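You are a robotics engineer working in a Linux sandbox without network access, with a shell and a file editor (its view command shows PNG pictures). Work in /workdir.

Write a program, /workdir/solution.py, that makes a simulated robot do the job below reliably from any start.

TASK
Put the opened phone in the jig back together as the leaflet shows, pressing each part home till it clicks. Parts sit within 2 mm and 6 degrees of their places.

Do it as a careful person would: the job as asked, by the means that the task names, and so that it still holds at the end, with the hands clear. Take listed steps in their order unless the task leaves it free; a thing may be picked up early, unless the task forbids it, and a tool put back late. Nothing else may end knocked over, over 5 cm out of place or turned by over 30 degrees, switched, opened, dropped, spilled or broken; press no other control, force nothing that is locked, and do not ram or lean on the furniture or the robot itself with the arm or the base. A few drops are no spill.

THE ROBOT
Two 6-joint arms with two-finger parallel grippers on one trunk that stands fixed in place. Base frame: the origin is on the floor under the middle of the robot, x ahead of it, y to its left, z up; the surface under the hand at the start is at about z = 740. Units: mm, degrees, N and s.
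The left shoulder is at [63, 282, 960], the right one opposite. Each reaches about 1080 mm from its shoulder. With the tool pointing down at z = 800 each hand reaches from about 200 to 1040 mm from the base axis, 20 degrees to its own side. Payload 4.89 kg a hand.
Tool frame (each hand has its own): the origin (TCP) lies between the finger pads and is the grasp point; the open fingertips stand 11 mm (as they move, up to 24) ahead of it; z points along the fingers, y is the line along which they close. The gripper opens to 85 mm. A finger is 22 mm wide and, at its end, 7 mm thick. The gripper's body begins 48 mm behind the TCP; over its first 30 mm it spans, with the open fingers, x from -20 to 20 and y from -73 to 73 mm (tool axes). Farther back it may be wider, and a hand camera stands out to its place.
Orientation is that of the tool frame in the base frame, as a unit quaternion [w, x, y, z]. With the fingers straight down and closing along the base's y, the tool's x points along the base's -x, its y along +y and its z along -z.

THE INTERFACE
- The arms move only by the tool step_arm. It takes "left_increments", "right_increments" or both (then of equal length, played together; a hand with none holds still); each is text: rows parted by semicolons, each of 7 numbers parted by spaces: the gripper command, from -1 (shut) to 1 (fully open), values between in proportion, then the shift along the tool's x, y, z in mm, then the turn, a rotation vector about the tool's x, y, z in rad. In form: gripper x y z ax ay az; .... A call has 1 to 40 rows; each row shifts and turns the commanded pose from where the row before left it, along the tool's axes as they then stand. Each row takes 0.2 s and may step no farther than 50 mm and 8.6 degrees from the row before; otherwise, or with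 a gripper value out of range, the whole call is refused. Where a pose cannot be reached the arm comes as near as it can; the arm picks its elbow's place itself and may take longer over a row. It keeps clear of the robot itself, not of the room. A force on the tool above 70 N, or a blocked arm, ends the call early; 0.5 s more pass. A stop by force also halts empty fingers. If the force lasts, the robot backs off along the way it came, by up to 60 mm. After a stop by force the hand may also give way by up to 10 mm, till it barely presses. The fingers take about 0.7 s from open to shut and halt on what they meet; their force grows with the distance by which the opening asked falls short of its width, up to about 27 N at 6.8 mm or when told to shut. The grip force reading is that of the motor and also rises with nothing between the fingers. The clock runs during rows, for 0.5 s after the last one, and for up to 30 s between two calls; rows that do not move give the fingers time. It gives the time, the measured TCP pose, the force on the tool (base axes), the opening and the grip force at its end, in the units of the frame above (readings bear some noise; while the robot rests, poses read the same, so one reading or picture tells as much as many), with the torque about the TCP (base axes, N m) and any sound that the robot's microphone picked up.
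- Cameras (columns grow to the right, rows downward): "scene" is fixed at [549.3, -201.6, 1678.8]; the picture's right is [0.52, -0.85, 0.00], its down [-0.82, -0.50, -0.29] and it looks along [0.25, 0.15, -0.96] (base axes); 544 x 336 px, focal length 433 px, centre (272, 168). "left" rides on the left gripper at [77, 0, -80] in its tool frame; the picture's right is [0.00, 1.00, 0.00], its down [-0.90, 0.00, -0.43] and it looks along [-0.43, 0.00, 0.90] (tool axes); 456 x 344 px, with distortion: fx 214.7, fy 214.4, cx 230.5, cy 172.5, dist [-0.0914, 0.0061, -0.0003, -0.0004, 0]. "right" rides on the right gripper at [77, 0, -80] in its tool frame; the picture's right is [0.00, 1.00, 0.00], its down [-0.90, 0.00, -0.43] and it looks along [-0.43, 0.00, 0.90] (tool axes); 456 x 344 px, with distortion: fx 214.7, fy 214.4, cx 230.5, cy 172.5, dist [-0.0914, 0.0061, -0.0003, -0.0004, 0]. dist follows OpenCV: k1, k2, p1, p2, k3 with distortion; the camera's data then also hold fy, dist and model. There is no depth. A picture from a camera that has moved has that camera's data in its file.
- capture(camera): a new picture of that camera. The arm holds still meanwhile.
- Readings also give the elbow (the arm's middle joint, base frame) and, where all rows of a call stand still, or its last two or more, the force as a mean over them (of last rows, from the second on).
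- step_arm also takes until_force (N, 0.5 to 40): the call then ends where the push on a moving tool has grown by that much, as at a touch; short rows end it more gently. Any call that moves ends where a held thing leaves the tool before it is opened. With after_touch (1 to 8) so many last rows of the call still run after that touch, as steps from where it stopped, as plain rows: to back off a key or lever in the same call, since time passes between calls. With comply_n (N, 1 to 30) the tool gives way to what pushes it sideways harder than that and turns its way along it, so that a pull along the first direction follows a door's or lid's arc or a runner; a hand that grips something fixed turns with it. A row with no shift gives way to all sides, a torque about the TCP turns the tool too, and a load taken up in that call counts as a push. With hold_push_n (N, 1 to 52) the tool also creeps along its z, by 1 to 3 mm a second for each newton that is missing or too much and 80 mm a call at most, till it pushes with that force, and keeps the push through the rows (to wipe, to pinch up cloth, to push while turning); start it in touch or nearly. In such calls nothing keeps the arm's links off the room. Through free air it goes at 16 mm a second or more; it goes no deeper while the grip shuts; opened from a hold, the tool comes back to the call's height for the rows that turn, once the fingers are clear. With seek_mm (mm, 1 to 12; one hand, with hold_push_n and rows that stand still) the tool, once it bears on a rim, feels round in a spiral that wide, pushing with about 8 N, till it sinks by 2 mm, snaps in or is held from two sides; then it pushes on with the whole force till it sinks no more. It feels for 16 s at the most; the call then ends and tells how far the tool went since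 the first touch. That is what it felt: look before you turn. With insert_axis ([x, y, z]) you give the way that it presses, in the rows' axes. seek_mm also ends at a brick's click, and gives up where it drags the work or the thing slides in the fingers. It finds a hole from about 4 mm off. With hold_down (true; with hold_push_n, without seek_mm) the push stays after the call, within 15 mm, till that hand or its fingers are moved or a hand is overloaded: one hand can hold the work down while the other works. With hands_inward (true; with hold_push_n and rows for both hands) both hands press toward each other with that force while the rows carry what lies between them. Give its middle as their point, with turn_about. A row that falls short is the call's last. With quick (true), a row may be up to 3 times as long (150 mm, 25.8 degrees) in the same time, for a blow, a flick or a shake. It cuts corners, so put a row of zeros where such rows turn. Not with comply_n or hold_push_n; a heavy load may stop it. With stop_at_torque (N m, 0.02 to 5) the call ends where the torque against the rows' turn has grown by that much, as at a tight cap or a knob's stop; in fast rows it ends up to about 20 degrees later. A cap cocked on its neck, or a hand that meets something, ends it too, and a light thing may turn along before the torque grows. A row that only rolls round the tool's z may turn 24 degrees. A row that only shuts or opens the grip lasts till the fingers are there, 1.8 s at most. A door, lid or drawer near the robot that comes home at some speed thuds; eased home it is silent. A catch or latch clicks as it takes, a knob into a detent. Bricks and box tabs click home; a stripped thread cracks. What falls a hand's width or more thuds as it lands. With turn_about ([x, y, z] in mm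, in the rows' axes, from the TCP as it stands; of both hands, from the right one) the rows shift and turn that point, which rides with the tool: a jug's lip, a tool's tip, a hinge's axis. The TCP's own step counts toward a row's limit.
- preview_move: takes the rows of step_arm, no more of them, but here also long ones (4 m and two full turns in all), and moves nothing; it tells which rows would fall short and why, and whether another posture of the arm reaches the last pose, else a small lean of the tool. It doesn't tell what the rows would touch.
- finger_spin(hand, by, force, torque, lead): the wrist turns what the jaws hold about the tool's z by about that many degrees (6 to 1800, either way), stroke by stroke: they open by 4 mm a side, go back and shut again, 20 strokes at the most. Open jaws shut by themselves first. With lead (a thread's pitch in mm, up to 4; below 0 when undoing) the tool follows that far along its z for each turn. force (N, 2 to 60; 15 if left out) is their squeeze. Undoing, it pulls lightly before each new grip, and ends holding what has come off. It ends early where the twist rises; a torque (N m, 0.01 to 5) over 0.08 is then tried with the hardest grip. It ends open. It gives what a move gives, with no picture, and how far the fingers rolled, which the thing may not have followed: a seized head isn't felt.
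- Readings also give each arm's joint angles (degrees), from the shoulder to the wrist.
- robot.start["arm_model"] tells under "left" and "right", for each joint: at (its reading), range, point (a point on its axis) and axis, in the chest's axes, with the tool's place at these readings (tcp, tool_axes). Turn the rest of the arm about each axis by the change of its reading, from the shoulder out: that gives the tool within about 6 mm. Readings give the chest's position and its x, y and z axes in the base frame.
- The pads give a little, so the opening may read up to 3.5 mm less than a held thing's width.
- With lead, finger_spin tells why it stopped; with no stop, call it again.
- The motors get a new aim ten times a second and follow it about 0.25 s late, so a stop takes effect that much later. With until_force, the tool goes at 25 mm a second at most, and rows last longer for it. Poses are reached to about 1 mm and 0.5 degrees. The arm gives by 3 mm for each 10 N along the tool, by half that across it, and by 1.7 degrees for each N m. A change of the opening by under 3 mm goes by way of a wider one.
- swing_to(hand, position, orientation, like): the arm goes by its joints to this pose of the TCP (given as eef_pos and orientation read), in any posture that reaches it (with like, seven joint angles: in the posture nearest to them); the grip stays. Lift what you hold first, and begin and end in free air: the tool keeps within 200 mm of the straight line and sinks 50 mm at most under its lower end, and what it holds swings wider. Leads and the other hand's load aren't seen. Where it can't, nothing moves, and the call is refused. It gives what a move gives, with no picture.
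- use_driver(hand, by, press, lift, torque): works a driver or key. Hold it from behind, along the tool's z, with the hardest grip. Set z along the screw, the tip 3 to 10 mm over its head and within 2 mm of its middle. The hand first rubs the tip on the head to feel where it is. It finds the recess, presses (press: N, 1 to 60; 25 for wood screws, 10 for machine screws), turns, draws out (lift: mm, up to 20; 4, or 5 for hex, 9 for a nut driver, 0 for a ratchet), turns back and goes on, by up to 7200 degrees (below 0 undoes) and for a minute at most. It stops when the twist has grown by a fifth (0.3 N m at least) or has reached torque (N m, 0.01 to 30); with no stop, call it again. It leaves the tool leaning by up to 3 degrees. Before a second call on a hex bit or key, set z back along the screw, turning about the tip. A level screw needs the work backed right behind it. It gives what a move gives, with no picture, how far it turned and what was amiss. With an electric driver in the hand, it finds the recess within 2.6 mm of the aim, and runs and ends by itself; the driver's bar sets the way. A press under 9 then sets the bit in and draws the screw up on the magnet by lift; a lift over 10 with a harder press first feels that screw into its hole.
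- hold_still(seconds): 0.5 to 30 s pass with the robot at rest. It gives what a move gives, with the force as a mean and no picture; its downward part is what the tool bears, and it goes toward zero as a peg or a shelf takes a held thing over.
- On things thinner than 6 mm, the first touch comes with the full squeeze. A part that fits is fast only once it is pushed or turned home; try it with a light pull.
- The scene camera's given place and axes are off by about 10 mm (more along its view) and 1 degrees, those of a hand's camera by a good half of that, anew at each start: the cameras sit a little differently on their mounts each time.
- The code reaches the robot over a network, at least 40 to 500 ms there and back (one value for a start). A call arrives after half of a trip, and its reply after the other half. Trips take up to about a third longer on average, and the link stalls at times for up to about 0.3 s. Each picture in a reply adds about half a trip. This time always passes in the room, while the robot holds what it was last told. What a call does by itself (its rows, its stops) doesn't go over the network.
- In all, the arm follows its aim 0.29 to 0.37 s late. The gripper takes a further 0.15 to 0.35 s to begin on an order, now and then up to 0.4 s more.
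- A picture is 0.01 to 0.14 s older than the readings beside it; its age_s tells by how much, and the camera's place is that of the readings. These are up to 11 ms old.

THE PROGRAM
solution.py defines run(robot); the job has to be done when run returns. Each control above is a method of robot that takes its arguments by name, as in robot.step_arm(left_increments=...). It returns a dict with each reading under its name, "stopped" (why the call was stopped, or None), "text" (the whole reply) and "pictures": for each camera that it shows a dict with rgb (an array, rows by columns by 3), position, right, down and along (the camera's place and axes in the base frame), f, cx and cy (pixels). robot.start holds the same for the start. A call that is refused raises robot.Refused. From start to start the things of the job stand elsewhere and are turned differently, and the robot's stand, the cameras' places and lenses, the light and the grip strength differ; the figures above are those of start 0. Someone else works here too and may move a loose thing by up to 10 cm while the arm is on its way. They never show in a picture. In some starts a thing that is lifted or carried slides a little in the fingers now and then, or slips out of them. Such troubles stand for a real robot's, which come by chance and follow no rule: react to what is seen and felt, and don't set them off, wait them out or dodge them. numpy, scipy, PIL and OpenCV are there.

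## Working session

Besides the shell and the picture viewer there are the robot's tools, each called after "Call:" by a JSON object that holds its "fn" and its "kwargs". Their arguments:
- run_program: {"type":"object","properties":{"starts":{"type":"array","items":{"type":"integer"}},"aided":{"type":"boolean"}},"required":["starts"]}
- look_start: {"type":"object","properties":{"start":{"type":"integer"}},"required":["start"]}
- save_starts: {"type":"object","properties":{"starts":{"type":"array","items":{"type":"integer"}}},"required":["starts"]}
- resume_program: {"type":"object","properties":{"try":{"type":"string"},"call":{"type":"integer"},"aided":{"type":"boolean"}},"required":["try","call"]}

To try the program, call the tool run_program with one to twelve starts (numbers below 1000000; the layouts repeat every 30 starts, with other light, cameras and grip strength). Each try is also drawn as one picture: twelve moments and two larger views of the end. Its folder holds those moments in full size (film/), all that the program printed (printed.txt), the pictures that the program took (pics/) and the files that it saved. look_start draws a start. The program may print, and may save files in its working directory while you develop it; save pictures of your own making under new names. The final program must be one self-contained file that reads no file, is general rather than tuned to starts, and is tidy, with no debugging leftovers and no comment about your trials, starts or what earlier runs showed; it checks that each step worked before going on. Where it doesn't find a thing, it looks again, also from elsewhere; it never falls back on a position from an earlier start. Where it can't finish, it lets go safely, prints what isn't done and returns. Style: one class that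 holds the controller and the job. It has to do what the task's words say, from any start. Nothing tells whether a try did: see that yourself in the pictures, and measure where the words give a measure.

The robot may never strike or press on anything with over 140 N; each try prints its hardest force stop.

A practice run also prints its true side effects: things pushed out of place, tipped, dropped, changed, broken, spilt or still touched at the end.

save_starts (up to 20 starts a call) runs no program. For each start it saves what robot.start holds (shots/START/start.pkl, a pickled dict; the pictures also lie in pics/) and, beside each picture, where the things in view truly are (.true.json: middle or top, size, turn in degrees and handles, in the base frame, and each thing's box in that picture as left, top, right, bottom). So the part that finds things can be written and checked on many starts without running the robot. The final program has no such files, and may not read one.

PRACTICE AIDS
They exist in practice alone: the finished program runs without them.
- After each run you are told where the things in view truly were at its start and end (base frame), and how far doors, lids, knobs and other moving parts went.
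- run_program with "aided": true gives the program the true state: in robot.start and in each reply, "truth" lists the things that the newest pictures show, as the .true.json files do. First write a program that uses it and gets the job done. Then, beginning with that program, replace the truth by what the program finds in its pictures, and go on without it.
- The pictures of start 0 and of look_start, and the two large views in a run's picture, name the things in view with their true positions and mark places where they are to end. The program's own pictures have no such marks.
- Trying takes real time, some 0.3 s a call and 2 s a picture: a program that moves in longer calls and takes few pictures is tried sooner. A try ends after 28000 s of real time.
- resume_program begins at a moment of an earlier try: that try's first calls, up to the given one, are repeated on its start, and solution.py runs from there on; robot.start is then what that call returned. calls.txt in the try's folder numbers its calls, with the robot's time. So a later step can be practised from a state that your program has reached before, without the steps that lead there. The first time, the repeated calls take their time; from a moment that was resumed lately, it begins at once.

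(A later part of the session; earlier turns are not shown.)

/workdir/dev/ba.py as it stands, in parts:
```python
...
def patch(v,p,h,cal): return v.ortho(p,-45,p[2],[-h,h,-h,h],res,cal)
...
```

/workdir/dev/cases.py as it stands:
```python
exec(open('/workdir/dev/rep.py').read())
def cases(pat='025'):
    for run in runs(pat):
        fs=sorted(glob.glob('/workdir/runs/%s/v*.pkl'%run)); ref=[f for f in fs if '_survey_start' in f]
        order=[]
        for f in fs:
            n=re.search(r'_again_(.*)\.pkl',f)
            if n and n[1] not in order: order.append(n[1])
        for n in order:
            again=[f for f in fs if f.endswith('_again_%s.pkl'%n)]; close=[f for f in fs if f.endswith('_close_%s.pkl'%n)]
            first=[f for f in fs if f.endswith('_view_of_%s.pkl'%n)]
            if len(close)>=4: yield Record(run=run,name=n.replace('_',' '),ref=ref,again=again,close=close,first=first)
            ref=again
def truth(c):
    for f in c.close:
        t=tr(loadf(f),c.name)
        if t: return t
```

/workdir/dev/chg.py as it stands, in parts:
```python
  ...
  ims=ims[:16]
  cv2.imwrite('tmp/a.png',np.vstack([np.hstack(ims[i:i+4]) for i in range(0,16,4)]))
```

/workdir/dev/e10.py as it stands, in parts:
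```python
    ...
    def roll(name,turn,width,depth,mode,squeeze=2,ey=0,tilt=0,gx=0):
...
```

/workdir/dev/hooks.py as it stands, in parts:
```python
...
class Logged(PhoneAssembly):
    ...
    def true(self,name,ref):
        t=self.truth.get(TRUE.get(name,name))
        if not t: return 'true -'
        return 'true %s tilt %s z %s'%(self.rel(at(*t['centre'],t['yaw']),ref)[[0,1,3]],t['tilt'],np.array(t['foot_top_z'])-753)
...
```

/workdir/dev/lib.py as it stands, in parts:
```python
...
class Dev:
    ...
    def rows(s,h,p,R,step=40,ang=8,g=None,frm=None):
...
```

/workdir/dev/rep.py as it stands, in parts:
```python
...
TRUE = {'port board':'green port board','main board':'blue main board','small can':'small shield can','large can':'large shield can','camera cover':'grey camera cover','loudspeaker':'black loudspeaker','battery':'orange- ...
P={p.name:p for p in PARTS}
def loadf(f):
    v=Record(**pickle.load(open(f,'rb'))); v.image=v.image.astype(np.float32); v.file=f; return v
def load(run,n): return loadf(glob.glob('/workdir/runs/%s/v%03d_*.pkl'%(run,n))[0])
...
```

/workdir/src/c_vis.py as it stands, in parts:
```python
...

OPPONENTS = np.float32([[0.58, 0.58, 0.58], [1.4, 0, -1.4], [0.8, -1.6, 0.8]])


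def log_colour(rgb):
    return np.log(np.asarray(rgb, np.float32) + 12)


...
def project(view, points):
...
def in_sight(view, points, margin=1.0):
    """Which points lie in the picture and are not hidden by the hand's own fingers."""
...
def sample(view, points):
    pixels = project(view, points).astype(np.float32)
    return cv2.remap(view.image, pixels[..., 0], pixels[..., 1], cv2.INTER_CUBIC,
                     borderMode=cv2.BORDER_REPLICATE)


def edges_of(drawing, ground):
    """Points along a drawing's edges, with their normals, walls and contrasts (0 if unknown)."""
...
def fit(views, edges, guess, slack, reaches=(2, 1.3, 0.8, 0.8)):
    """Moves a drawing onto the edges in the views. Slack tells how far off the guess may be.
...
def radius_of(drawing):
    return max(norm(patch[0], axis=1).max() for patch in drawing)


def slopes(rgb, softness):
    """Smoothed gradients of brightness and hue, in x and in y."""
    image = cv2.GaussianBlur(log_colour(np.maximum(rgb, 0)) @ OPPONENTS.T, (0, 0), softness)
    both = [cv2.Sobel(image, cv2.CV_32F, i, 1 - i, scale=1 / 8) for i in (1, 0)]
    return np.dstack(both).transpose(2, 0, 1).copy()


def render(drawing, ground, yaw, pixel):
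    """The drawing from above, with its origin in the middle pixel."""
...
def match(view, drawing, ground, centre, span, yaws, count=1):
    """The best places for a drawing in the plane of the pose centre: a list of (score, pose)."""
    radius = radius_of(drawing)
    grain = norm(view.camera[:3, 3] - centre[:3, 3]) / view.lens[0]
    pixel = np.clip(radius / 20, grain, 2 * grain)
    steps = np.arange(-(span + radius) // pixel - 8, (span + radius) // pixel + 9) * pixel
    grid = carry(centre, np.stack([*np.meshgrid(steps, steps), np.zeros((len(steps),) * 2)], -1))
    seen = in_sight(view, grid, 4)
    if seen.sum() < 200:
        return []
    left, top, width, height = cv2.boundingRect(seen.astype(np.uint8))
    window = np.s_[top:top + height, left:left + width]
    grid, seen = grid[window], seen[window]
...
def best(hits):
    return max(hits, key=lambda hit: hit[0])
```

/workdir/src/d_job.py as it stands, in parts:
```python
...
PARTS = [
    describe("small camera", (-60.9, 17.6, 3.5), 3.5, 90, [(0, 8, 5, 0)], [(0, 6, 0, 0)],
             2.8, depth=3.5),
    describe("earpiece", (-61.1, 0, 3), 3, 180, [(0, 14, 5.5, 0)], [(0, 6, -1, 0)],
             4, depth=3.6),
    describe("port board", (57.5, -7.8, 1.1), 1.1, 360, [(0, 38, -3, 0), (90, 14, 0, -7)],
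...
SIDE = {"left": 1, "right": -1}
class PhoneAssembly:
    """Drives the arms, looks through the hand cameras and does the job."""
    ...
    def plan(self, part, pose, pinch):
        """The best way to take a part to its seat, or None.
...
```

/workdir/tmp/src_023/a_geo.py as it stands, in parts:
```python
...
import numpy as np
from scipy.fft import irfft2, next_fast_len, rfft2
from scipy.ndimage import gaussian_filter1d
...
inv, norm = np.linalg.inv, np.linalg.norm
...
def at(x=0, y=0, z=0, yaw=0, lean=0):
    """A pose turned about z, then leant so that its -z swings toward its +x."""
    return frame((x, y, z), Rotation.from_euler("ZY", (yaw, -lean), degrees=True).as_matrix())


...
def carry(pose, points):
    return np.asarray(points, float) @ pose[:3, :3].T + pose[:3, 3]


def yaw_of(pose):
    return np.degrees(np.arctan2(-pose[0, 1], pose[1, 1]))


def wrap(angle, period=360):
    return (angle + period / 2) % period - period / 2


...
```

```bash
cd /workdir && cp -r src tmp/src_026 && cp solution.py tmp/solution_026.py && grep -c . runs/026_*/printed.txt; python3 - <<'E'
import pickle
exec(open('/workdir/dev/cases.py').read())
R=pickle.load(open('tmp/peaks.pkl','rb'))
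for name in P:
    print('%-12s'%name,' '.join('t%d(z%.0f)'%(t['tilt'],t['foot_top_z'][0]-753) for r,n,t,o,m in R if n==name))
E
grep -h "gripped left" runs/023*/printed.txt | wc -l; grep -h "gripped right" runs/023*/printed.txt | wc -l; grep -H -B12 "gripped left" runs/023*/printed.txt | grep == | awk '{print $2,$3}' | sort | uniq -c
```

```text
runs/026_start30/printed.txt:0
runs/026_start31/printed.txt:0
runs/026_start32/printed.txt:0
runs/026_start33/printed.txt:0
runs/026_start34/printed.txt:0
runs/026_start37/printed.txt:0
small camera t0(z-3) t0(z-13) t0(z-13) t0(z-13) t0(z0) t0(z-8) t0(z-13) t0(z-13) t0(z-8)
earpiece     t0(z-13) t0(z-13) t0(z-3) t0(z-8) t0(z-9) t90(z-13) t0(z-13)
port board   t0(z-8) t0(z-13) t0(z0) t0(z2) t0(z-13) t0(z0) t0(z-13) t0(z2) t0(z1)
coin motor   t0(z-13) t180(z-8) t180(z-3) t0(z1) t90(z-15) t180(z-13) t0(z-13)
main board   t16(z-8) t0(z-13) t18(z-13) t13(z-13) t4(z4) t7(z-8) t3(z0) t6(z-8) t6(z-17)
small can    t8(z6) t48(z-8) t0(z-13) t13(z-10) t180(z-13) t180(z-13) t0(z-13) t90(z-13) t60(z-13)
large can    t8(z2) t14(z4) t12(z-4) t0(z-13) t40(z-8) t0(z-13) t0(z-13)
large camera t0(z-8) t0(z-8) t0(z-8) t13(z8) t0(z-13) t0(z-13) t90(z-3) t180(z-3)
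sim card     t0(z-8) t0(z-13) t0(z-8) t22(z-8) t12(z2) t0(z0) t0(z-8) t18(z-13) t0(z-8)
camera cover t16(z-8) t24(z-11) t9(z-13) t9(z-13) t0(z3) t0(z-13) t17(z-14) t12(z-13) t24(z-9)
loudspeaker  t162(z-13) t180(z-13) t0(z-8) t166(z-13) t6(z-13) t0(z-13) t0(z-13) t48(z-14) t22(z-8)
battery      t0(z1) t7(z-13) t11(z-9) t12(z-9) t14(z-8) t0(z-8) t0(z1) t0(z1) t0(z0)
back cover   t22(z-13) t10(z-8) t15(z-13) t20(z-13) t21(z-13) t4(z1) t1(z5) t18(z-11)
2
159
      2 back cover
```

```bash
cd /workdir && python3 - <<'E'
s=open('src/c_vis.py').read()
s=s.rstrip('\n')+'''


def level_grid(reach_x, reach_y, pixel):
    steps = [np.arange(-(reach // pixel), reach // pixel + 1) * pixel for reach in (reach_x, reach_y)]
    return np.stack(np.meshgrid(*steps, [0]), -1)[:, :, 0]


def ridges(rgb, floor):
    """Edges whatever their sign: complex numbers, turned twice as far as the edge."""
    x, y = np.split(slopes(rgb, 0.8), 2)
    doubled = ((x + 1j * y) ** 2).sum(0)
    return (doubled / (np.sqrt(abs(doubled)) + floor) ** 2).astype(np.complex64)


def sweep(views, drawing, centre):
    """For each tilt, the best pose of a drawing near a place, on any ground: (score, pose)."""
    radius = radius_of(drawing)
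    pixel, span, yaws = max(0.65, radius / 14), 10 + 0.4 * radius, range(0, 360, 8)
    flat = level_grid(*[span + radius + 3 * pixel] * 2, pixel)
    inside, shape = np.nonzero(norm(flat, axis=-1) < span), [next_fast_len(len(flat))] * 2
    wanted = []
    for yaw in yaws:
        image = ridges(render(drawing, (255, 0, 255), yaw, pixel), 0.05)
        padded = np.pad(image / abs(image).sum(), [(0, shape[0] - n) for n in image.shape])
        wanted.append(fft2(np.roll(padded, -(np.array(image.shape) // 2), (0, 1))).conj())
    softness = 0.45 * pixel * views[0].lens[0] / norm((views[0].camera - centre)[:3, 3]) - 0.4
    views = [replace(view, image=cv2.GaussianBlur(view.image, (0, 0), max(softness, 0.01)))
             for view in views]
    hits = []
    for tilt in (tilt for tilt in TILTS if radius * norm(tilt[:2, 2]) < 32):
        layers = []
        for z in np.arange(-13, 13, 2.5 * pixel):
            plane = centre @ tilt @ at(z=z)
            grid = carry(plane, flat)
            seen = [in_sight(view, grid, 3) for view in views]
            found = sum(ridges(sample(view, grid), 0.02) * mask for view, mask in zip(views, seen))
            found /= np.maximum(sum(seen), 2)
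            scores = ifft2(fft2(found, shape) * wanted).real[:, inside[0], inside[1]]
            turn, spot = np.unravel_index(scores.argmax(), scores.shape)
            layers.append((scores.max(), plane @ at(*flat[inside][spot], yaws[turn])))
        hits.append(best(layers))
    return hits

'''
s=s.replace('''def log_colour(rgb):''','''TILTS = [at(yaw=way) @ at(lean=angle) @ at(yaw=-way)
         for angle, count in ((0, 1), (13, 6), (26, 12), (40, 12))
         for way in range(0, 360, 360 // count)]


def replace(record, **fields):
    return Record(**{**vars(record), **fields})


def log_colour(rgb):''',1).replace('-1.6, 0.8]])\n\n\nTILTS','-1.6, 0.8]])\nTILTS')
open('src/c_vis.py','w').write(s)
s=open('src/a_geo.py').read().replace('from scipy.fft import irfft2, next_fast_len, rfft2','from scipy.fft import fft2, ifft2, irfft2, next_fast_len, rfft2')
open('src/a_geo.py','w').write(s)
E
cat > dev/t9.py <<'E'
exec(open('/workdir/dev/cases.py').read())
import time
def back_of(d): return [(o[::-1]*(1,-1),h,c,w) for k,(o,h,c,w) in enumerate(d) if k==0 or c is None]
def tilt_of(T): return np.degrees(np.arccos(min(1,T[2,2])))
def one(c):
    t=truth(c)
    if not t: return None
    p=P[c.name]; vs=[loadf(f) for f in c.close][:4]; rng=np.random.default_rng(1)
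    centre=at(*(t['centre'][:2]+rng.normal(size=2)*(2+p.radius/8)),750)
    t0=time.time(); H=[sweep(vs,d,centre) for d in (p.drawing,back_of(p.drawing))]
    return c,t,H,time.time()-t0
if __name__=='__main__':
    from multiprocessing import Pool
    with Pool(2) as pool: R=[r for r in pool.map(one,list(cases()),1) if r]
    pickle.dump(R,open('tmp/seek2.pkl','wb')); print(np.mean([r[3] for r in R]),np.max([r[3] for r in R]))
E
OMP_NUM_THREADS=1 OPENBLAS_NUM_THREADS=1 timeout 570 python3 dev/t9.py
```

```text
6.380674657471683 15.871708631515503
```

```bash
cd /workdir && cat > dev/t10.py <<'E'
exec(open('/workdir/dev/t9.py').read().split("def one")[0])
def refine(r):
    c,t,H,dt=r; p=P[c.name]; vs=[loadf(f) for f in c.close][:4]; out=[]
    marks=edges_of([(*p.drawing[0][:3],None)]+[d for d in p.drawing[1:] if d[2]],None)
    for face,d in enumerate((p.drawing,back_of(p.drawing))):
        E=edges_of(d,None); L=[]
        for s,g in sorted(H[face],key=lambda h:-h[0]+0.15*norm(h[1][:2,2]))[:5]:
            pose,q=fit(vs,E,g,(3,3,4,8,8,6),(*np.geomspace(1.5+p.radius/9,1.3,4),0.8,0.8))
            m=fit(vs,marks,pose,(.3,.3,.3,1,1,1),(0.8,))[1] if face==0 else 0
            L.append((s,q,m,g,pose))
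        out.append(L)
    return c,t,out
if __name__=='__main__':
    from multiprocessing import Pool
    with Pool(2) as pool: R=pool.map(refine,pickle.load(open('tmp/seek2.pkl','rb')))
    pickle.dump(R,open('tmp/ref2.pkl','wb'))
E
cat > dev/t11.py <<'E'
exec(open('/workdir/dev/t9.py').read().split("def one")[0])
R=pickle.load(open('tmp/ref2.pkl','rb')); K=float(sys.argv[1])
for name in P:
    o=[]
    for i,(c,t,out) in enumerate(R):
        if c.name!=name: continue
        B=[max(L,key=lambda l:l[0]+l[1]-K*norm(l[4][:2,2])) for L in out]
        s,q,m,g,T=B[t['tilt']>90]; y=wrap(yaw_of(T)-t['yaw'],P[name].period or 1e-6)
        o.append('[%d t%d/%.0f %.1f/%.1f m%.1f d%.0f%s]'%(i,t['tilt'],tilt_of(T),B[0][0]+B[0][1],B[1][0]+B[1][1],B[0][2],norm(T[:2,3]-t['centre'][:2]),' y%.0f'%y if abs(y)>5 and t['tilt']<40 else ''))
    print('%-12s'%name,*o)
E
export OMP_NUM_THREADS=1 OPENBLAS_NUM_THREADS=1; time python3 dev/t10.py; python3 dev/t11.py 0.3
```

```text
small camera [10 t0/11 1.4/1.4 m0.6 d0] [21 t0/3 1.6/1.7 m0.7 d0] [28 t0/0 1.6/1.8 m0.7 d0] [38 t0/3 1.5/1.7 m0.7 d0] [56 t0/2 1.5/1.7 m0.7 d0] [60 t0/1 1.6/1.7 m0.8 d1] [79 t0/2 1.4/1.7 m0.5 d0] [91 t0/1 1.6/1.7 m0.7 d0] [99 t0/2 1.6/1.8 m0.7 d0]
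earpiece     [1 t0/9 1.4/1.4 m1.0 d0] [32 t0/31 1.2/1.1 m0.9 d0] [47 t0/1 1.6/1.4 m1.0 d0] [49 t0/4 1.5/1.4 m1.0 d0] [66 t0/2 1.5/1.1 m1.0 d0] [73 t90/25 0.8/1.2 m0.3 d1] [88 t0/3 1.4/1.2 m1.0 d1]
port board   [7 t0/1 1.7/1.6 m1.0 d1] [20 t0/2 1.4/1.3 m1.0 d0] [29 t0/2 1.6/1.6 m1.0 d1] [37 t0/3 1.5/1.4 m1.0 d0] [55 t0/1 1.6/1.6 m1.0 d0] [63 t0/2 1.7/1.6 m1.0 d0] [76 t0/2 1.5/1.5 m1.0 d0] [87 t0/1 1.5/1.4 m1.0 d0] [105 t0/0 1.7/1.6 m1.0 d0]
coin motor   [4 t0/4 1.8/1.4 m1.0 d0] [13 t180/4 1.1/1.7 m0.0 d1] [34 t180/2 1.2/1.6 m0.2 d0] [39 t0/1 1.8/1.8 m1.0 d0] [65 t90/18 0.8/1.2 m0.2 d1] [90 t180/5 1.1/1.7 m0.1 d0] [101 t0/6 1.7/1.4 m1.0 d0]
main board   [5 t16/18 0.6/0.9 m0.2 d22 y158] [22 t0/0 1.4/0.8 m0.8 d1] [25 t18/20 1.1/0.9 m0.7 d0] [45 t13/13 1.3/0.7 m0.9 d1] [54 t4/4 1.3/0.9 m0.8 d1] [69 t7/7 1.2/0.7 m0.7 d0] [83 t3/3 1.3/1.1 m0.9 d0] [86 t6/6 1.3/0.7 m0.9 d0] [107 t6/6 1.3/0.6 m0.9 d0]
small can    [8 t8/7 1.4/1.3 m1.0 d1] [18 t48/48 0.9/1.2 m0.0 d1] [30 t0/1 1.1/1.5 m0.0 d1] [46 t13/11 1.5/1.5 m1.0 d0] [53 t180/1 0.9/1.2 m0.0 d1] [70 t180/13 0.9/1.2 m0.0 d1] [78 t0/2 1.5/1.5 m1.0 d0] [93 t90/13 0.7/1.0 m0.1 d13] [98 t60/8 0.7/0.9 m0.1 d14]
large can    [0 t8/10 1.5/1.6 m1.0 d1] [26 t14/16 1.3/1.6 m0.0 d1] [44 t12/12 1.6/1.6 m1.0 d0] [52 t0/1 1.4/1.5 m1.0 d0] [64 t40/41 1.1/1.3 m0.0 d1] [75 t0/1 1.5/1.5 m1.0 d0] [103 t0/0 1.5/1.5 m1.0 d1]
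large camera [11 t0/1 1.6/1.3 m0.9 d1] [15 t0/3 1.7/1.2 m1.0 d0] [31 t0/3 1.6/1.3 m1.0 d1] [58 t13/13 1.5/1.5 m1.0 d1] [67 t0/3 1.5/1.2 m0.9 d0] [80 t0/2 1.6/1.2 m0.9 d0] [95 t90/7 0.6/0.9 m0.1 d10] [104 t180/2 0.9/1.6 m0.1 d1]
sim card     [6 t0/1 1.8/1.5 m1.0 d0] [16 t0/0 1.7/1.4 m1.0 d0] [33 t0/3 1.7/1.4 m1.0 d1] [43 t22/21 1.8/1.4 m1.0 d0] [50 t12/10 1.7/1.4 m1.0 d1] [61 t0/1 1.7/1.3 m1.0 d0] [82 t0/0 1.8/1.5 m1.0 d0] [89 t18/17 1.8/1.4 m1.0 d0] [102 t0/1 1.8/1.5 m1.0 d0]
camera cover [2 t16/16 1.6/1.6 m0.9 d0] [17 t24/25 1.4/1.4 m0.8 d1] [27 t9/9 1.3/1.3 m0.8 d1] [40 t9/9 1.4/1.4 m0.9 d1] [51 t0/1 1.3/1.3 m0.9 d0] [62 t0/1 1.4/1.3 m1.0 d1] [77 t17/18 1.4/1.4 m1.0 d1] [92 t12/13 1.5/1.4 m1.0 d0] [100 t24/24 1.6/1.6 m1.0 d1]
loudspeaker  [9 t162/19 0.9/1.5 m0.1 d0] [14 t180/1 1.0/1.5 m0.0 d0] [24 t0/0 1.6/1.6 m0.9 d1] [41 t166/16 0.7/1.3 m0.1 d0] [57 t6/7 1.6/1.5 m1.0 d1] [68 t0/1 1.6/1.5 m1.0 d1] [74 t0/2 1.7/1.6 m1.0 d1] [94 t48/48 1.3/1.2 m0.9 d1] [97 t22/23 1.7/1.6 m1.0 d1]
battery      [3 t0/0 1.6/1.5 m0.8 d0] [19 t7/6 1.7/1.7 m1.0 d0] [35 t11/11 1.7/1.7 m1.0 d1] [42 t12/12 1.7/1.6 m1.0 d1] [48 t14/14 1.7/1.7 m1.0 d1] [71 t0/1 1.7/1.7 m1.0 d1] [81 t0/1 1.6/1.5 m0.8 d0] [85 t0/0 1.6/1.6 m0.8 d1] [106 t0/0 1.7/1.7 m1.0 d0]
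back cover   [12 t22/7 1.1/1.2 m0.7 d3] [23 t10/11 1.4/1.2 m0.8 d1] [36 t15/15 1.4/1.5 m0.8 d1] [59 t20/20 1.4/1.3 m1.0 d2] [72 t21/21 1.4/1.5 m0.7 d1] [84 t4/4 1.6/1.6 m1.0 d0] [96 t1/1 1.4/1.4 m1.0 d1] [108 t18/6 1.2/1.3 m0.8 d1]
real	1m16.932s
user	2m17.469s
sys	0m4.382s
```

```bash
cd /workdir && cat > dev/t12.py <<'E'
exec(open('/workdir/dev/t9.py').read().split("def one")[0])
R=pickle.load(open('tmp/ref2.pkl','rb')); rows=[]
for i in map(int,sys.argv[2:]):
    c,t,out=R[i]; p=P[c.name]; vs=[loadf(f) for f in c.close][:5]; ims=[]
    B=[max(L,key=lambda l:l[0]+l[1]-0.3*norm(l[4][:2,2])) for L in out]; T=B[int(sys.argv[1])][4]
    for v in vs:
        d=norm(v.camera[:3,3]-T[:3,3]); h=int(max(18,1.3*p.radius*215/d)); u,w=np.round(project(v,t['centre'])); sc=240/(2*h)
        im=cv2.resize(cv2.getRectSubPix(v.image,(2*h,2*h),(u+.5,w+.5)),(240,240),interpolation=cv2.INTER_CUBIC)[...,::-1]
        im=np.ascontiguousarray(np.clip(im,0,255).astype(np.uint8))
        for o,z,_,_ in p.drawing:
            for q in (project(v,carry(T,np.insert(o,2,z,1)))-(u-h+1,w-h+1)+.5)*sc: 
                if len(o)<20 or p.radius>30: cv2.circle(im,tuple(map(int,q)),1,(0,0,255),-1)
        cv2.putText(im,'%d %s t%d'%(i,c.name,t['tilt']),(2,12),0,.45,(0,255,255),1); ims.append(im)
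    while len(ims)<5: ims.append(ims[0]*0)
    rows.append(np.hstack(ims))
cv2.imwrite('tmp/a.png',np.vstack(rows))
E
python3 dev/t12.py 1 30 26 52 53 78
```

```text
(no output)
```

View /workdir/tmp/a.png

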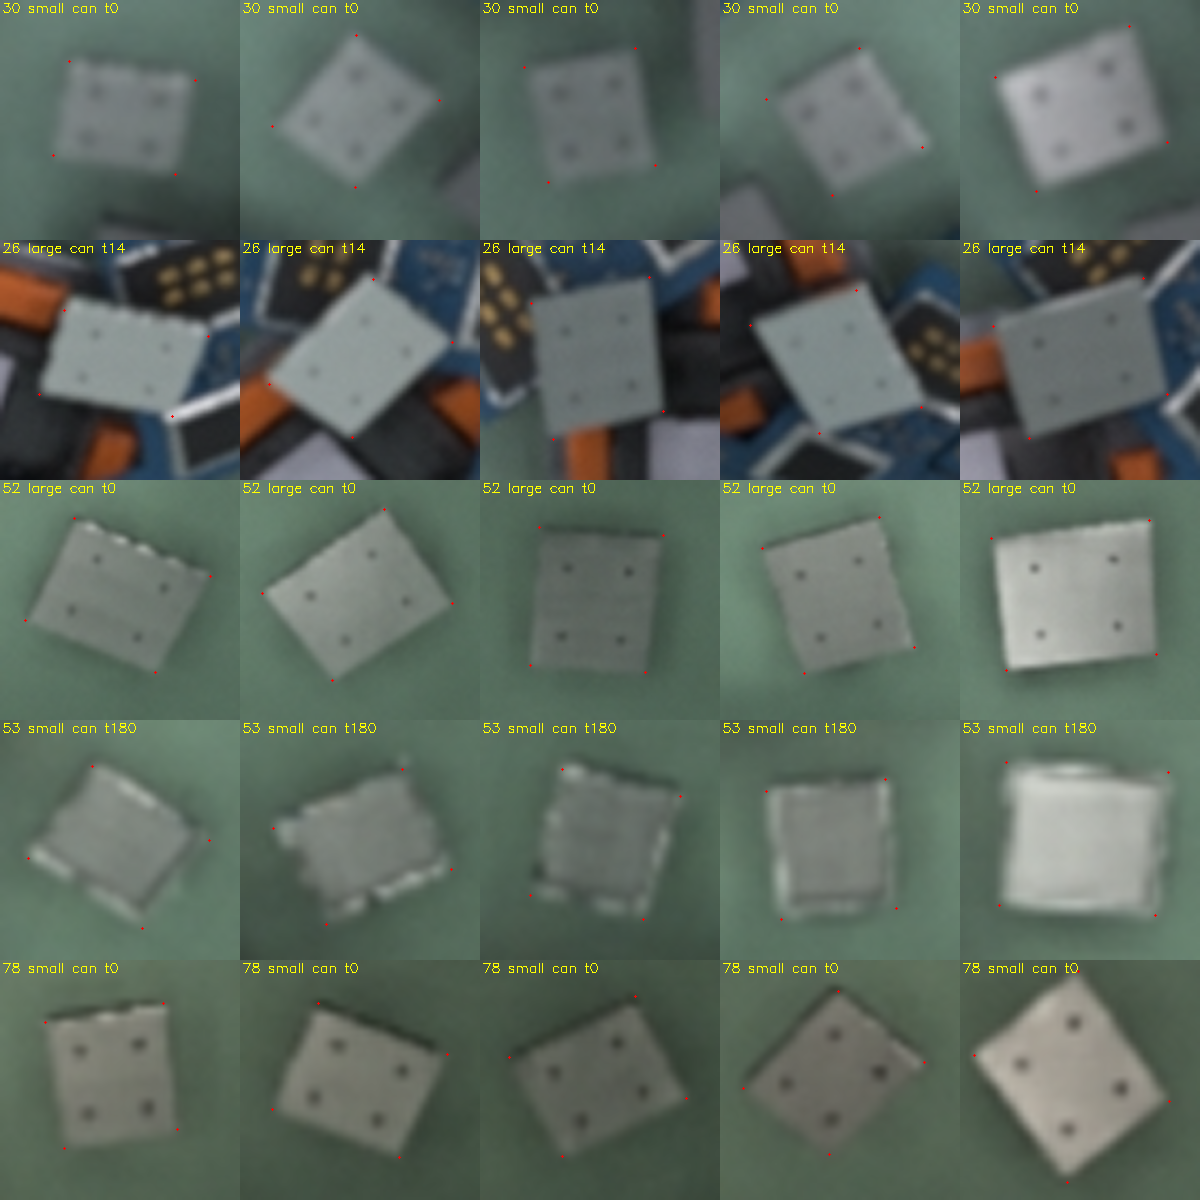

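```bash
cd /workdir && cat >> src/c_vis.py <<'E'

def likeness(views, drawing, pose):
    """How well the marks within a drawing's outline correlate with what the views show there."""
    pixel = max(0.4, radius_of(drawing) / 40)
    wanted = render(drawing, drawing[0][2], 0, pixel)
    body = render([(*patch[:2], patch[2] and (255,) * 3) for patch in drawing], (0,) * 3, 0, pixel)
    grid = carry(pose, level_grid(*(np.array(wanted.shape[1::-1]) / 2 * pixel), pixel))
    inner = cv2.erode(body[..., 0], None, iterations=3) > 250
    marks = []
    for image, mask in [(wanted, inner)] + [
            (sample(view, grid).clip(0), inner & in_sight(view, grid, 3)) for view in views]:
        image = log_colour(image) * mask[..., None]
        near, far = (cv2.GaussianBlur(image, (0, 0), softness) / (
            cv2.GaussianBlur(mask * 1.0, (0, 0), softness)[..., None] + 1e-6) for softness in (1, 5))
        marks.append((near - far) * mask[..., None])
    seen = sum(marks[1:])
    return (marks[0] * seen).sum() / (norm(marks[0]) * norm(seen) + 1e-9)
E
cat > dev/t13.py <<'E'
exec(open('/workdir/dev/t9.py').read().split("def one")[0])
R=pickle.load(open('tmp/ref2.pkl','rb')); K=0.3
for name in P:
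    o=[]
    for i,(c,t,out) in enumerate(R):
        if c.name!=name: continue
        B=[max(L,key=lambda l:l[0]+l[1]-K*norm(l[4][:2,2])) for L in out]; vs=[loadf(f) for f in c.close][:4]
        o.append('[t%d %.2f %.1f]'%(t['tilt'],likeness(vs,P[name].drawing,B[0][4]),B[0][2]))
    print('%-12s'%name,*o)
E
python3 dev/t13.py; python3 dev/t12.py 0 5 12 108 32 10
```

```text
small camera [t0 0.36 0.6] [t0 0.84 0.7] [t0 0.62 0.7] [t0 0.76 0.7] [t0 0.59 0.7] [t0 0.80 0.8] [t0 0.62 0.5] [t0 0.79 0.7] [t0 0.68 0.7]
earpiece     [t0 0.94 1.0] [t0 0.88 0.9] [t0 0.97 1.0] [t0 0.93 1.0] [t0 0.91 1.0] [t90 0.16 0.3] [t0 0.97 1.0]
port board   [t0 0.76 1.0] [t0 0.77 1.0] [t0 0.73 1.0] [t0 0.79 1.0] [t0 0.76 1.0] [t0 0.78 1.0] [t0 0.79 1.0] [t0 0.80 1.0] [t0 0.79 1.0]
coin motor   [t0 0.96 1.0] [t180 0.24 0.0] [t180 0.49 0.2] [t0 0.97 1.0] [t90 -0.02 0.2] [t180 0.26 0.1] [t0 0.97 1.0]
main board   [t16 0.15 0.2] [t0 0.83 0.8] [t18 0.88 0.7] [t13 0.91 0.9] [t4 0.92 0.8] [t7 0.93 0.7] [t3 0.92 0.9] [t6 0.92 0.9] [t6 0.92 0.9]
small can    [t8 0.95 1.0] [t48 0.65 0.0] [t0 0.83 0.0] [t13 0.97 1.0] [t180 -0.22 0.0] [t180 -0.11 0.0] [t0 0.94 1.0] [t90 0.00 0.1] [t60 0.16 0.1]
large can    [t8 0.94 1.0] [t14 0.71 0.0] [t12 0.94 1.0] [t0 0.90 1.0] [t40 0.59 0.0] [t0 0.92 1.0] [t0 0.90 1.0]
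large camera [t0 0.89 0.9] [t0 0.76 1.0] [t0 0.82 1.0] [t13 0.95 1.0] [t0 0.78 0.9] [t0 0.89 0.9] [t90 -0.37 0.1] [t180 0.45 0.1]
sim card     [t0 0.98 1.0] [t0 0.91 1.0] [t0 0.92 1.0] [t22 0.98 1.0] [t12 0.97 1.0] [t0 0.95 1.0] [t0 0.97 1.0] [t18 0.98 1.0] [t0 0.97 1.0]
camera cover [t16 0.93 0.9] [t24 0.81 0.8] [t9 0.86 0.8] [t9 0.92 0.9] [t0 0.86 0.9] [t0 0.84 1.0] [t17 0.70 1.0] [t12 0.90 1.0] [t24 0.68 1.0]
loudspeaker  [t162 0.17 0.1] [t180 0.17 0.0] [t0 0.98 0.9] [t166 0.07 0.1] [t6 0.98 1.0] [t0 0.99 1.0] [t0 0.99 1.0] [t48 0.95 0.9] [t22 0.99 1.0]
battery      [t0 0.87 0.8] [t7 0.89 1.0] [t11 0.89 1.0] [t12 0.82 1.0] [t14 0.88 1.0] [t0 0.88 1.0] [t0 0.86 0.8] [t0 0.85 0.8] [t0 0.86 1.0]
back cover   [t22 0.70 0.7] [t10 0.74 0.8] [t15 0.91 0.8] [t20 0.81 1.0] [t21 0.88 0.7] [t4 0.91 1.0] [t1 0.94 1.0] [t18 0.79 0.8]
```

View /workdir/tmp/a.png

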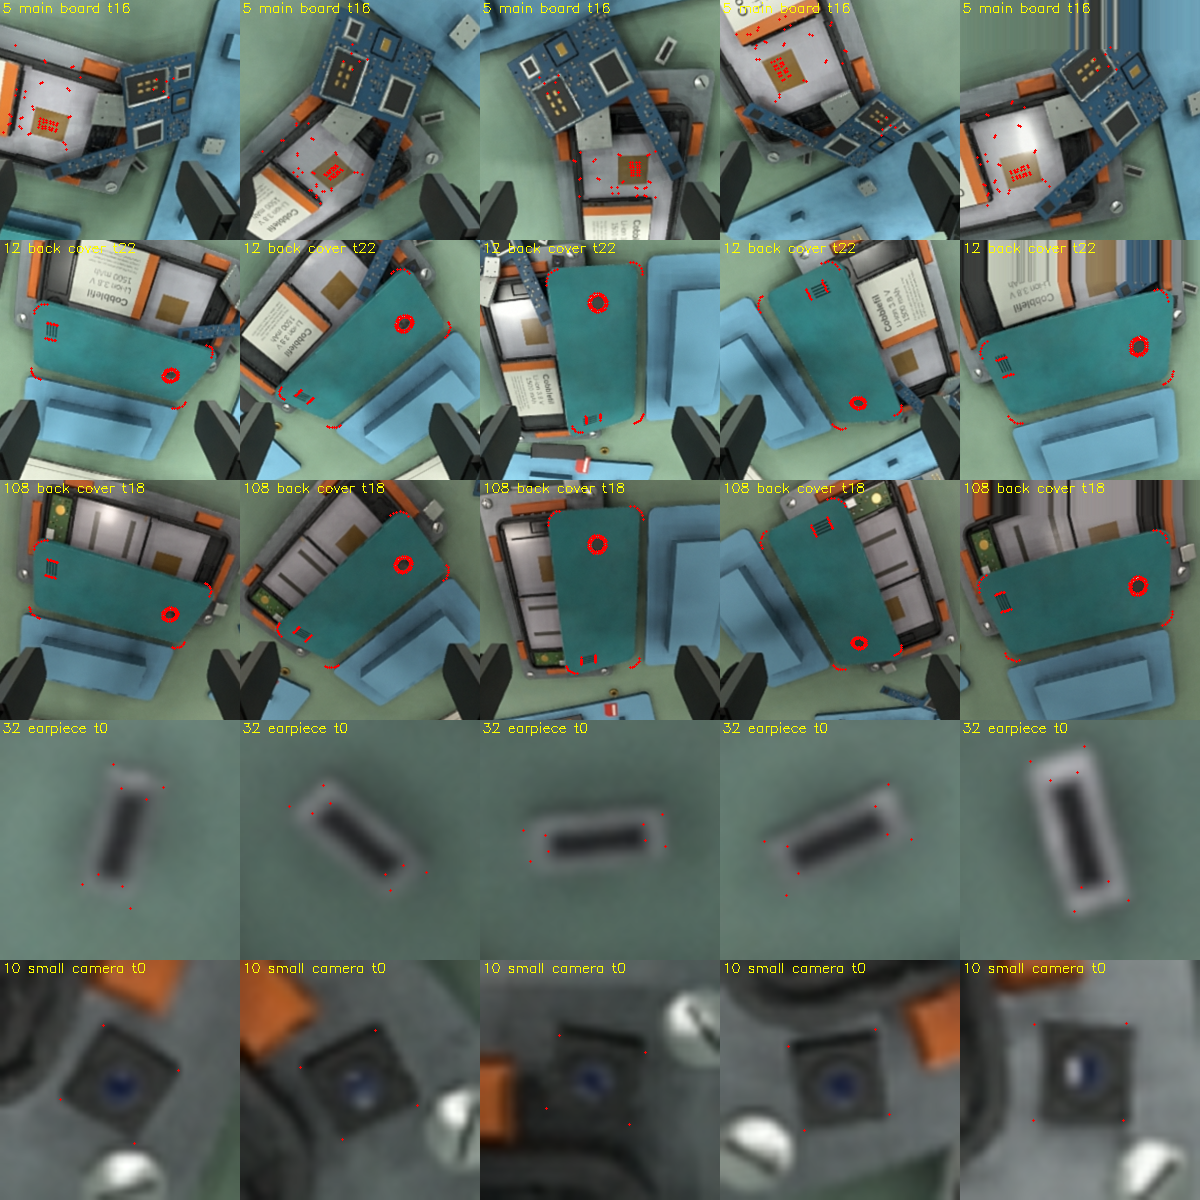

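```bash
cd /workdir && cat > dev/t14.py <<'E'
exec(open('/workdir/dev/t9.py').read().split("def one")[0])
R=pickle.load(open('tmp/ref2.pkl','rb'))
import inspect
src=open('/workdir/src/c_vis.py').read(); a=src.index('def sweep'); b=src.index('def likeness')
for div,lim,zs in ((14,36,2.5),(20,36,2.5),(20,36,1.7)):
    exec(src[a:b].replace('radius / 14','radius / %d'%div).replace('< 32','< %d'%lim).replace('2.5 * pixel','%f * pixel'%zs))
    for i in (5,25,12,108):
        c,t,out=R[i]; p=P[c.name]; vs=[loadf(f) for f in c.close][:4]; rng=np.random.default_rng(1)
        centre=at(*(t['centre'][:2]+rng.normal(size=2)*(2+p.radius/8)),750); t0=time.time()
        H=sorted(sweep(vs,p.drawing,centre),key=lambda h:-h[0]+0.15*norm(h[1][:2,2])); dt=time.time()-t0; E=edges_of(p.drawing,None); o=[]
        for s,g in H[:5]:
            T,q=fit(vs,E,g,(3,3,4,8,8,6),(*np.geomspace(1.5+p.radius/9,1.3,4),0.8,0.8))
            o.append('[%.2f %.2f %.2f t%.0f/%.0f d%.0f]'%(s,q,likeness(vs,p.drawing,T),tilt_of(g),tilt_of(T),norm(T[:2,3]-t['centre'][:2])))
        print(div,zs,i,c.name,t['tilt'],'%.1fs'%dt,*o)
E
export OMP_NUM_THREADS=1 OPENBLAS_NUM_THREADS=1; python3 dev/t14.py
```

```text
14 2.5 5 main board 16 0.7s [0.39 0.15 -0.06 t0/9 d24] [0.42 0.19 0.15 t13/18 d22] [0.40 0.18 0.13 t13/30 d22] [0.39 0.15 -0.03 t13/14 d23] [0.38 0.17 0.23 t13/12 d23]
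14 2.5 25 main board 18 0.8s [0.40 0.70 0.88 t13/20 d0] [0.36 0.70 0.89 t0/20 d0] [0.38 0.70 0.89 t13/20 d0] [0.36 0.70 0.88 t13/20 d0] [0.39 0.70 0.88 t26/20 d0]
14 2.5 12 back cover 22 0.3s [0.59 0.48 0.70 t13/7 d3] [0.60 0.56 0.53 t26/18 d6] [0.52 0.52 0.74 t0/7 d2] [0.58 0.91 0.86 t26/22 d1] [0.54 0.50 0.60 t13/10 d5]
14 2.5 108 back cover 18 0.4s [0.59 0.60 0.79 t13/6 d1] [0.53 0.58 0.80 t0/6 d1] [0.55 0.58 0.80 t13/6 d1] [0.58 0.57 0.61 t26/15 d5] [0.58 0.95 0.86 t26/18 d1]
20 2.5 5 main board 16 1.5s [0.41 0.85 0.90 t13/17 d0] [0.37 0.15 -0.04 t0/17 d24] [0.38 0.14 0.01 t13/15 d23] [0.37 0.17 0.16 t13/21 d23] [0.37 0.85 0.90 t13/17 d0]
20 2.5 25 main board 18 1.6s [0.45 0.70 0.89 t0/20 d0] [0.47 0.70 0.89 t13/20 d0] [0.44 0.70 0.88 t13/20 d0] [0.46 0.70 0.89 t26/20 d0] [0.42 0.70 0.88 t13/20 d0]
20 2.5 12 back cover 22 0.7s [0.60 0.50 0.60 t13/10 d5] [0.56 0.50 0.71 t0/7 d3] [0.54 0.49 0.64 t13/8 d4] [0.57 0.56 0.53 t26/18 d6] [0.56 0.91 0.86 t26/22 d1]
20 2.5 108 back cover 18 0.7s [0.60 0.58 0.79 t13/6 d1] [0.54 0.58 0.80 t0/6 d1] [0.53 0.60 0.79 t13/6 d1] [0.55 0.56 0.61 t26/14 d5] [0.51 0.58 0.80 t13/6 d1]
20 1.7 5 main board 16 2.7s [0.41 0.85 0.90 t13/17 d0] [0.37 0.15 -0.04 t0/17 d24] [0.38 0.18 0.11 t13/16 d23] [0.37 0.18 0.19 t13/22 d22] [0.36 0.85 0.90 t13/17 d0]
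20 1.7 25 main board 18 2.8s [0.45 0.70 0.89 t0/20 d0] [0.48 0.70 0.88 t13/20 d0] [0.44 0.70 0.89 t13/20 d0] [0.46 0.70 0.88 t26/20 d0] [0.43 0.70 0.88 t13/20 d0]
20 1.7 12 back cover 22 1.6s [0.62 0.48 0.61 t13/9 d4] [0.56 0.52 0.72 t0/7 d3] [0.54 0.49 0.60 t13/10 d5] [0.57 0.56 0.53 t26/18 d6] [0.56 0.49 0.61 t26/9 d4]
20 1.7 108 back cover 18 1.1s [0.62 0.61 0.79 t13/6 d1] [0.55 0.58 0.80 t0/6 d1] [0.53 0.58 0.80 t13/6 d1] [0.55 0.54 0.63 t26/11 d4] [0.51 0.59 0.80 t13/6 d1]
```

```bash
cd /workdir && python3 - <<'E'
s=open('src/c_vis.py').read()
s=s.replace('radius / 14','radius / 20').replace('radius * norm(tilt[:2, 2]) < 32','radius * slope_of(tilt) < 36')
s=s.replace('''

def likeness(''','''

def locate(views, drawing, centre):
    """The pose of a drawing that lies near a place in any way: (merit, pose)."""
    hits = sorted(sweep(views, drawing, centre), key=lambda hit: 0.15 * slope_of(hit[1]) - hit[0])
    edges, fits = edges_of(drawing, None), []
    reaches = (*np.geomspace(1.5 + radius_of(drawing) / 9, 1.3, 4), 0.8, 0.8)
    for score, guess in hits[:10]:
        pose, share = fit(views, edges, guess, (3, 3, 4, 8, 8, 6), reaches)
        fits.append((score + share - 0.3 * slope_of(pose), pose))
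    return best(fits)


def likeness(''')
open('src/c_vis.py','w').write(s)
s=open('src/a_geo.py').read()
s=s.replace('''def wrap(''','''def slope_of(pose):
    """The sine of a pose's tilt."""
    return norm(pose[:2, 2])


def wrap(''')
open('src/a_geo.py','w').write(s)
E
cat > dev/t15.py <<'E'
exec(open('/workdir/dev/t9.py').read().split("def one")[0])
def one(a):
    i,c=a; t=truth(c)
    if not t: return None
    p=P[c.name]; vs=[loadf(f) for f in c.close][:4]; rng=np.random.default_rng(i)
    centre=at(*(t['centre'][:2]+rng.normal(size=2)*(2+p.radius/8)),750)
    if NEG:
        if i%2: p=PARTS[(PARTS.index(p)+int(rng.integers(1,13)))%13]
        else: a=rng.uniform(0,6.3); centre=at(*(t['centre'][:2]+(14+1.5*p.radius)*np.array([np.cos(a),np.sin(a)])),750)
    t0=time.time(); H=[locate(vs,d,centre) for d in (p.drawing,back_of(p.drawing))]
    return c,t,p.name,H,likeness(vs,p.drawing,H[0][1]),time.time()-t0
NEG=len(sys.argv)>1
if __name__=='__main__':
    from multiprocessing import Pool
    with Pool(2) as pool: R=[r for r in pool.map(one,list(enumerate(cases())),1) if r]
    pickle.dump(R,open('tmp/loc%d.pkl'%NEG,'wb')); print(np.mean([r[-1] for r in R]),np.max([r[-1] for r in R]))
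E
export OMP_NUM_THREADS=1 OPENBLAS_NUM_THREADS=1; (python3 dev/t15.py; python3 dev/t15.py neg) 2>&1 | tail -20
```

```text
Still running in the background as job /tmp/bash_jobs.1000/ebdc0eacf631 (pid 6768).
```

```bash
cd /workdir && ls shots | tr '\n' ' '; grep -h "calibrated" runs/02[2-4]*/printed.txt | grep -B1 left | cut -c1-170 | head -20; cat dev/lay.py; cat /tmp/bash_jobs.1000/ebdc0eacf631/stdout
```

```text
0 1 10 11 12 13 14 15 16 17 18 19 2 20 21 22 23 24 25 26 27 28 29 3 4 5 6 7 8 9 calibrated right [ 3.48 -4.4  -4.74] [0.61 0.08 0.37] sd 0.16 8 [ 1.04 -0.71  0.07] handset [-0.04  0.01  0.14 -0.13] t 33.4
calibrated left [-2.85 -2.19  6.42] [-0.22  0.05  0.69] sd 0.23 8 [-0.52  0.34  0.72] handset [-0.38  0.06  0.01 -0.21] t 862.5
calibrated right [ 0.61  6.36 12.48] [-0.25  0.59 -0.13] sd 0.16 6 [-0.35  1.01  0.19] handset [-0.03  0.25  0.22 -0.07] t 34.4
calibrated left [ 3.92 -1.52 -6.06] [-0.69  0.65 -0.63] sd 0.20 8 [ 0.23 -0.48  0.69] handset [ 0.16  0.06  0.09 -0.01] t 1070.8
--
calibrated right [ 0.04 -0.5   3.75] [ 0.02 -0.02 -0.1 ] sd 0.19 8 [ 0.99 -0.77  0.27] handset [-0.1   0.38  0.13 -0.04] t 33.1
calibrated left [-0.56  5.98 -6.07] [ 0.29 -0.42  0.  ] sd 0.28 8 [-0.56  0.33  0.63] handset [-0.11  0.44 -0.3  -0.11] t 811.1
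--
calibrated right [1.59 0.4  1.73] [-0.45 -0.42 -0.32] sd 0.18 8 [-0.31  1.21  0.25] handset [-0.3  -0.07  0.39 -0.17] t 33.8
calibrated left [ 1.83  1.54 -3.66] [-0.01 -0.36  0.33] sd 0.21 8 [ 0.15 -0.5   0.77] handset [-0.3  -0.15  0.07 -0.19] t 887.7
calibrated right [ 4.78 -0.31 -2.93] [-0.06 -0.19  0.78] sd 0.18 8 [0.69 0.43 0.17] handset [ 0.08 -0.13  0.09 -0.08] t 40.3
calibrated left [3.11 0.39 3.93] [ 0.27 -0.05 -0.1 ] sd 0.17 8 [-0.31 -0.39  0.54] handset [-0.07 -0.19  0.13 -0.08] t 168.0
--
calibrated right [-3.44 -0.52 -4.81] [-0.05 -0.7  -0.43] sd 0.23 8 [ 0.49 -1.35  0.23] handset [-0.29 -0.42  0.17 -0.11] t 32.9
calibrated left [ 3.61 -3.73 -7.86] [ 0.22 -0.29 -0.44] sd 0.24 8 [-0.24  0.43  0.65] handset [-0.29 -0.2  -0.05 -0.06] t 1655.8
--
calibrated right [-5.11  2.35  6.71] [-0.02 -0.2   0.93] sd 0.16 8 [-1.11 -0.47  0.15] handset [-0.2  -0.04  0.26 -0.23] t 34.5
calibrated left [-5.77  3.47 -1.82] [ 0.68 -0.47  0.4 ] sd 0.23 8 [0.41 0.21 0.68] handset [-0.38 -0.13  0.09 -0.17] t 1895.1
import sys; sys.path.insert(0,'/workdir/dev')
from lib import *
import json,glob
np.set_printoptions(suppress=True,precision=0,linewidth=200)
H0=np.array([742.46,-49.5,753.0])
allp={}
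for s in range(30):
    seen={}
    for f in glob.glob(f'/workdir/shots/{s}/**/*.true.json',recursive=True):
        d=json.load(open(f)); d=d if isinstance(d,list) else d.get('things',d)
        for t in d: seen[(t['name'],tuple(t['centre']))]=t
    for (n,c),t in seen.items(): allp.setdefault(n,[]).append([s,*(Rz(45)@(np.array(c)-H0)),t['yaw']+45,*t['size']])
for n,v in allp.items():
    v=np.array(v); print('%-24s'%n,len(v),'min',v[:,1:5].min(0),'max',v[:,1:5].max(0),v[0,5:])
d=pickle.load(open('/workdir/shots/0/start.pkl','rb')); print(d.keys()); print(d['arm_model']['right']); print(d['pictures']['right'].keys(),{k:v for k,v in d['pictures']['right'].items() if k!='rgb'}); print(d['right_orientation'])
```

```bash
cd /workdir && cat > dev/t16.py <<'E'
exec(open('/workdir/dev/rep.py').read())
import json
j=PhoneAssembly(Record(start={'chest position':[0.1,0.2,960]})); j.handset=at(742.5,-49.65,753,-45)
out={}
for s in range(30):
    seen={}
    for f in glob.glob(f'/workdir/shots/{s}/**/*.true.json',recursive=True):
        d=json.load(open(f)); d=d if isinstance(d,list) else d.get('things',d)
        for t in d: seen[t['name']]=t
    for p in PARTS:
        t=seen.get(TRUE.get(p.name,p.name))
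        if not t: continue
        T=at(*t['centre'][:2],753+p.rest,t['yaw']); o=[]
        for hand in ('right','left'):
            SIDE0=SIDE; R=j.reaches; j.hand=hand; j.reaches=lambda h,pose,R=R,hand=hand: h==hand and R(h,pose)
            w=j.plan(p,T,False); del j.reaches
            o.append('-' if w is None else '%.0f'%np.degrees(np.arccos(min(1,w.grip[2,2]))))
        out.setdefault(p.name,[]).append('/'.join(o))
for k,v in out.items(): print('%-12s'%k,' '.join(v))
E
python3 dev/t16.py; cat /tmp/bash_jobs.1000/ebdc0eacf631/stdout; ls -la tmp/loc*
```

```text
earpiece     0/0 0/0 0/0 0/0 0/0 0/0 0/0 0/0 0/0 0/0 0/0 0/0 0/0 0/0 0/0 0/0 0/0 0/0 0/0 0/0 0/0 0/0 0/0 0/0
port board   0/38 0/40 0/- 0/40 0/- 0/38 0/30 0/- 0/- 0/- 0/32 0/- 0/- 0/38 0/34 0/40 4/36 0/34 0/34 0/40 0/38 0/- 0/- 0/- 0/- 2/- 0/- 0/38 0/34 0/-
main board   0/0 0/0 0/0 0/0 0/0 0/0 0/0 0/0 0/0 0/0 0/0 0/0 0/0 0/0 0/0 0/0 0/0 0/0 0/0 0/0 0/0 0/0 0/0 0/0 0/0 0/0 0/0 0/0 0/0 0/0
small can    0/0 0/0 0/0 0/0 0/0 0/0 0/0 0/0 0/0 0/0 0/0 0/0 0/0 0/0 0/0 0/0 0/0 0/0 0/0 0/0 0/0 0/0 0/0 0/0 0/0 0/0 0/0 0/0 0/0 0/0
large can    0/0 0/0 0/0 0/0 0/0 0/0 0/0 0/0 0/0 0/0 0/0 0/0 0/0 0/0 0/0 0/0 0/0 0/0 0/0 0/0 0/0 0/0 0/0 0/0 0/0 0/0 0/0 0/0 0/0 0/0
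large camera 0/0 0/0 0/0 0/0 0/0 0/0 0/0 0/0 0/0 0/0 0/0 0/0 0/0 0/0 0/0 0/0 0/0 4/0 0/0 0/0 0/0 0/0 0/0 0/0 0/0 0/0 0/0 0/0 0/0
sim card     20/- 6/- 20/- 6/40 20/- 8/- 0/38 20/- 14/- 4/- 0/- 8/- 14/- 4/36 4/- 0/- 26/- 0/36 0/32 16/38 18/- 12/- 2/- 6/- 10/- 24/- 6/- 6/- 6/34 10/-
camera cover 0/0 0/0 0/0 0/0 0/0 0/0 0/0 0/0 0/0 0/0 0/0 0/0 0/0 0/0 0/0 0/0 0/0 0/0 0/0 0/0 0/0 0/0 0/0 0/0 0/0 0/0 0/0 0/0 0/0 0/0
loudspeaker  0/- 0/- 0/- 0/- 0/- 0/- 0/- 0/- 0/- 0/- 0/- 0/- 0/- 0/- 0/- 0/- 0/- 0/- 0/- 0/- 0/- 0/- 0/- 0/- 0/- 0/- 0/- 0/- 0/- 0/-
battery      0/- 0/- 0/- 0/- 0/- 0/- 0/- 0/- 0/- 0/- 0/- 0/- 0/- 0/- 0/- 0/- 0/- 0/- 0/- 0/- 0/- 0/- 0/- 0/- 0/- 0/- 0/- 0/- 0/- 0/-
back cover   0/0 0/0 0/0 0/0 0/0 4/0 0/0 0/0 0/0 0/0 0/0 0/0 0/0 0/0 0/0 0/0 16/0 22/10 0/0 0/0 0/0 0/0 0/0 0/0 0/0 12/0 0/0 0/0 0/0 0/0
small camera 0/0 0/0 0/0 0/0 0/0 0/0 0/0 0/0 0/0 0/0
-rw-r--r-- 1 agent agent 172957 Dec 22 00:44 tmp/loc0.pkl
```

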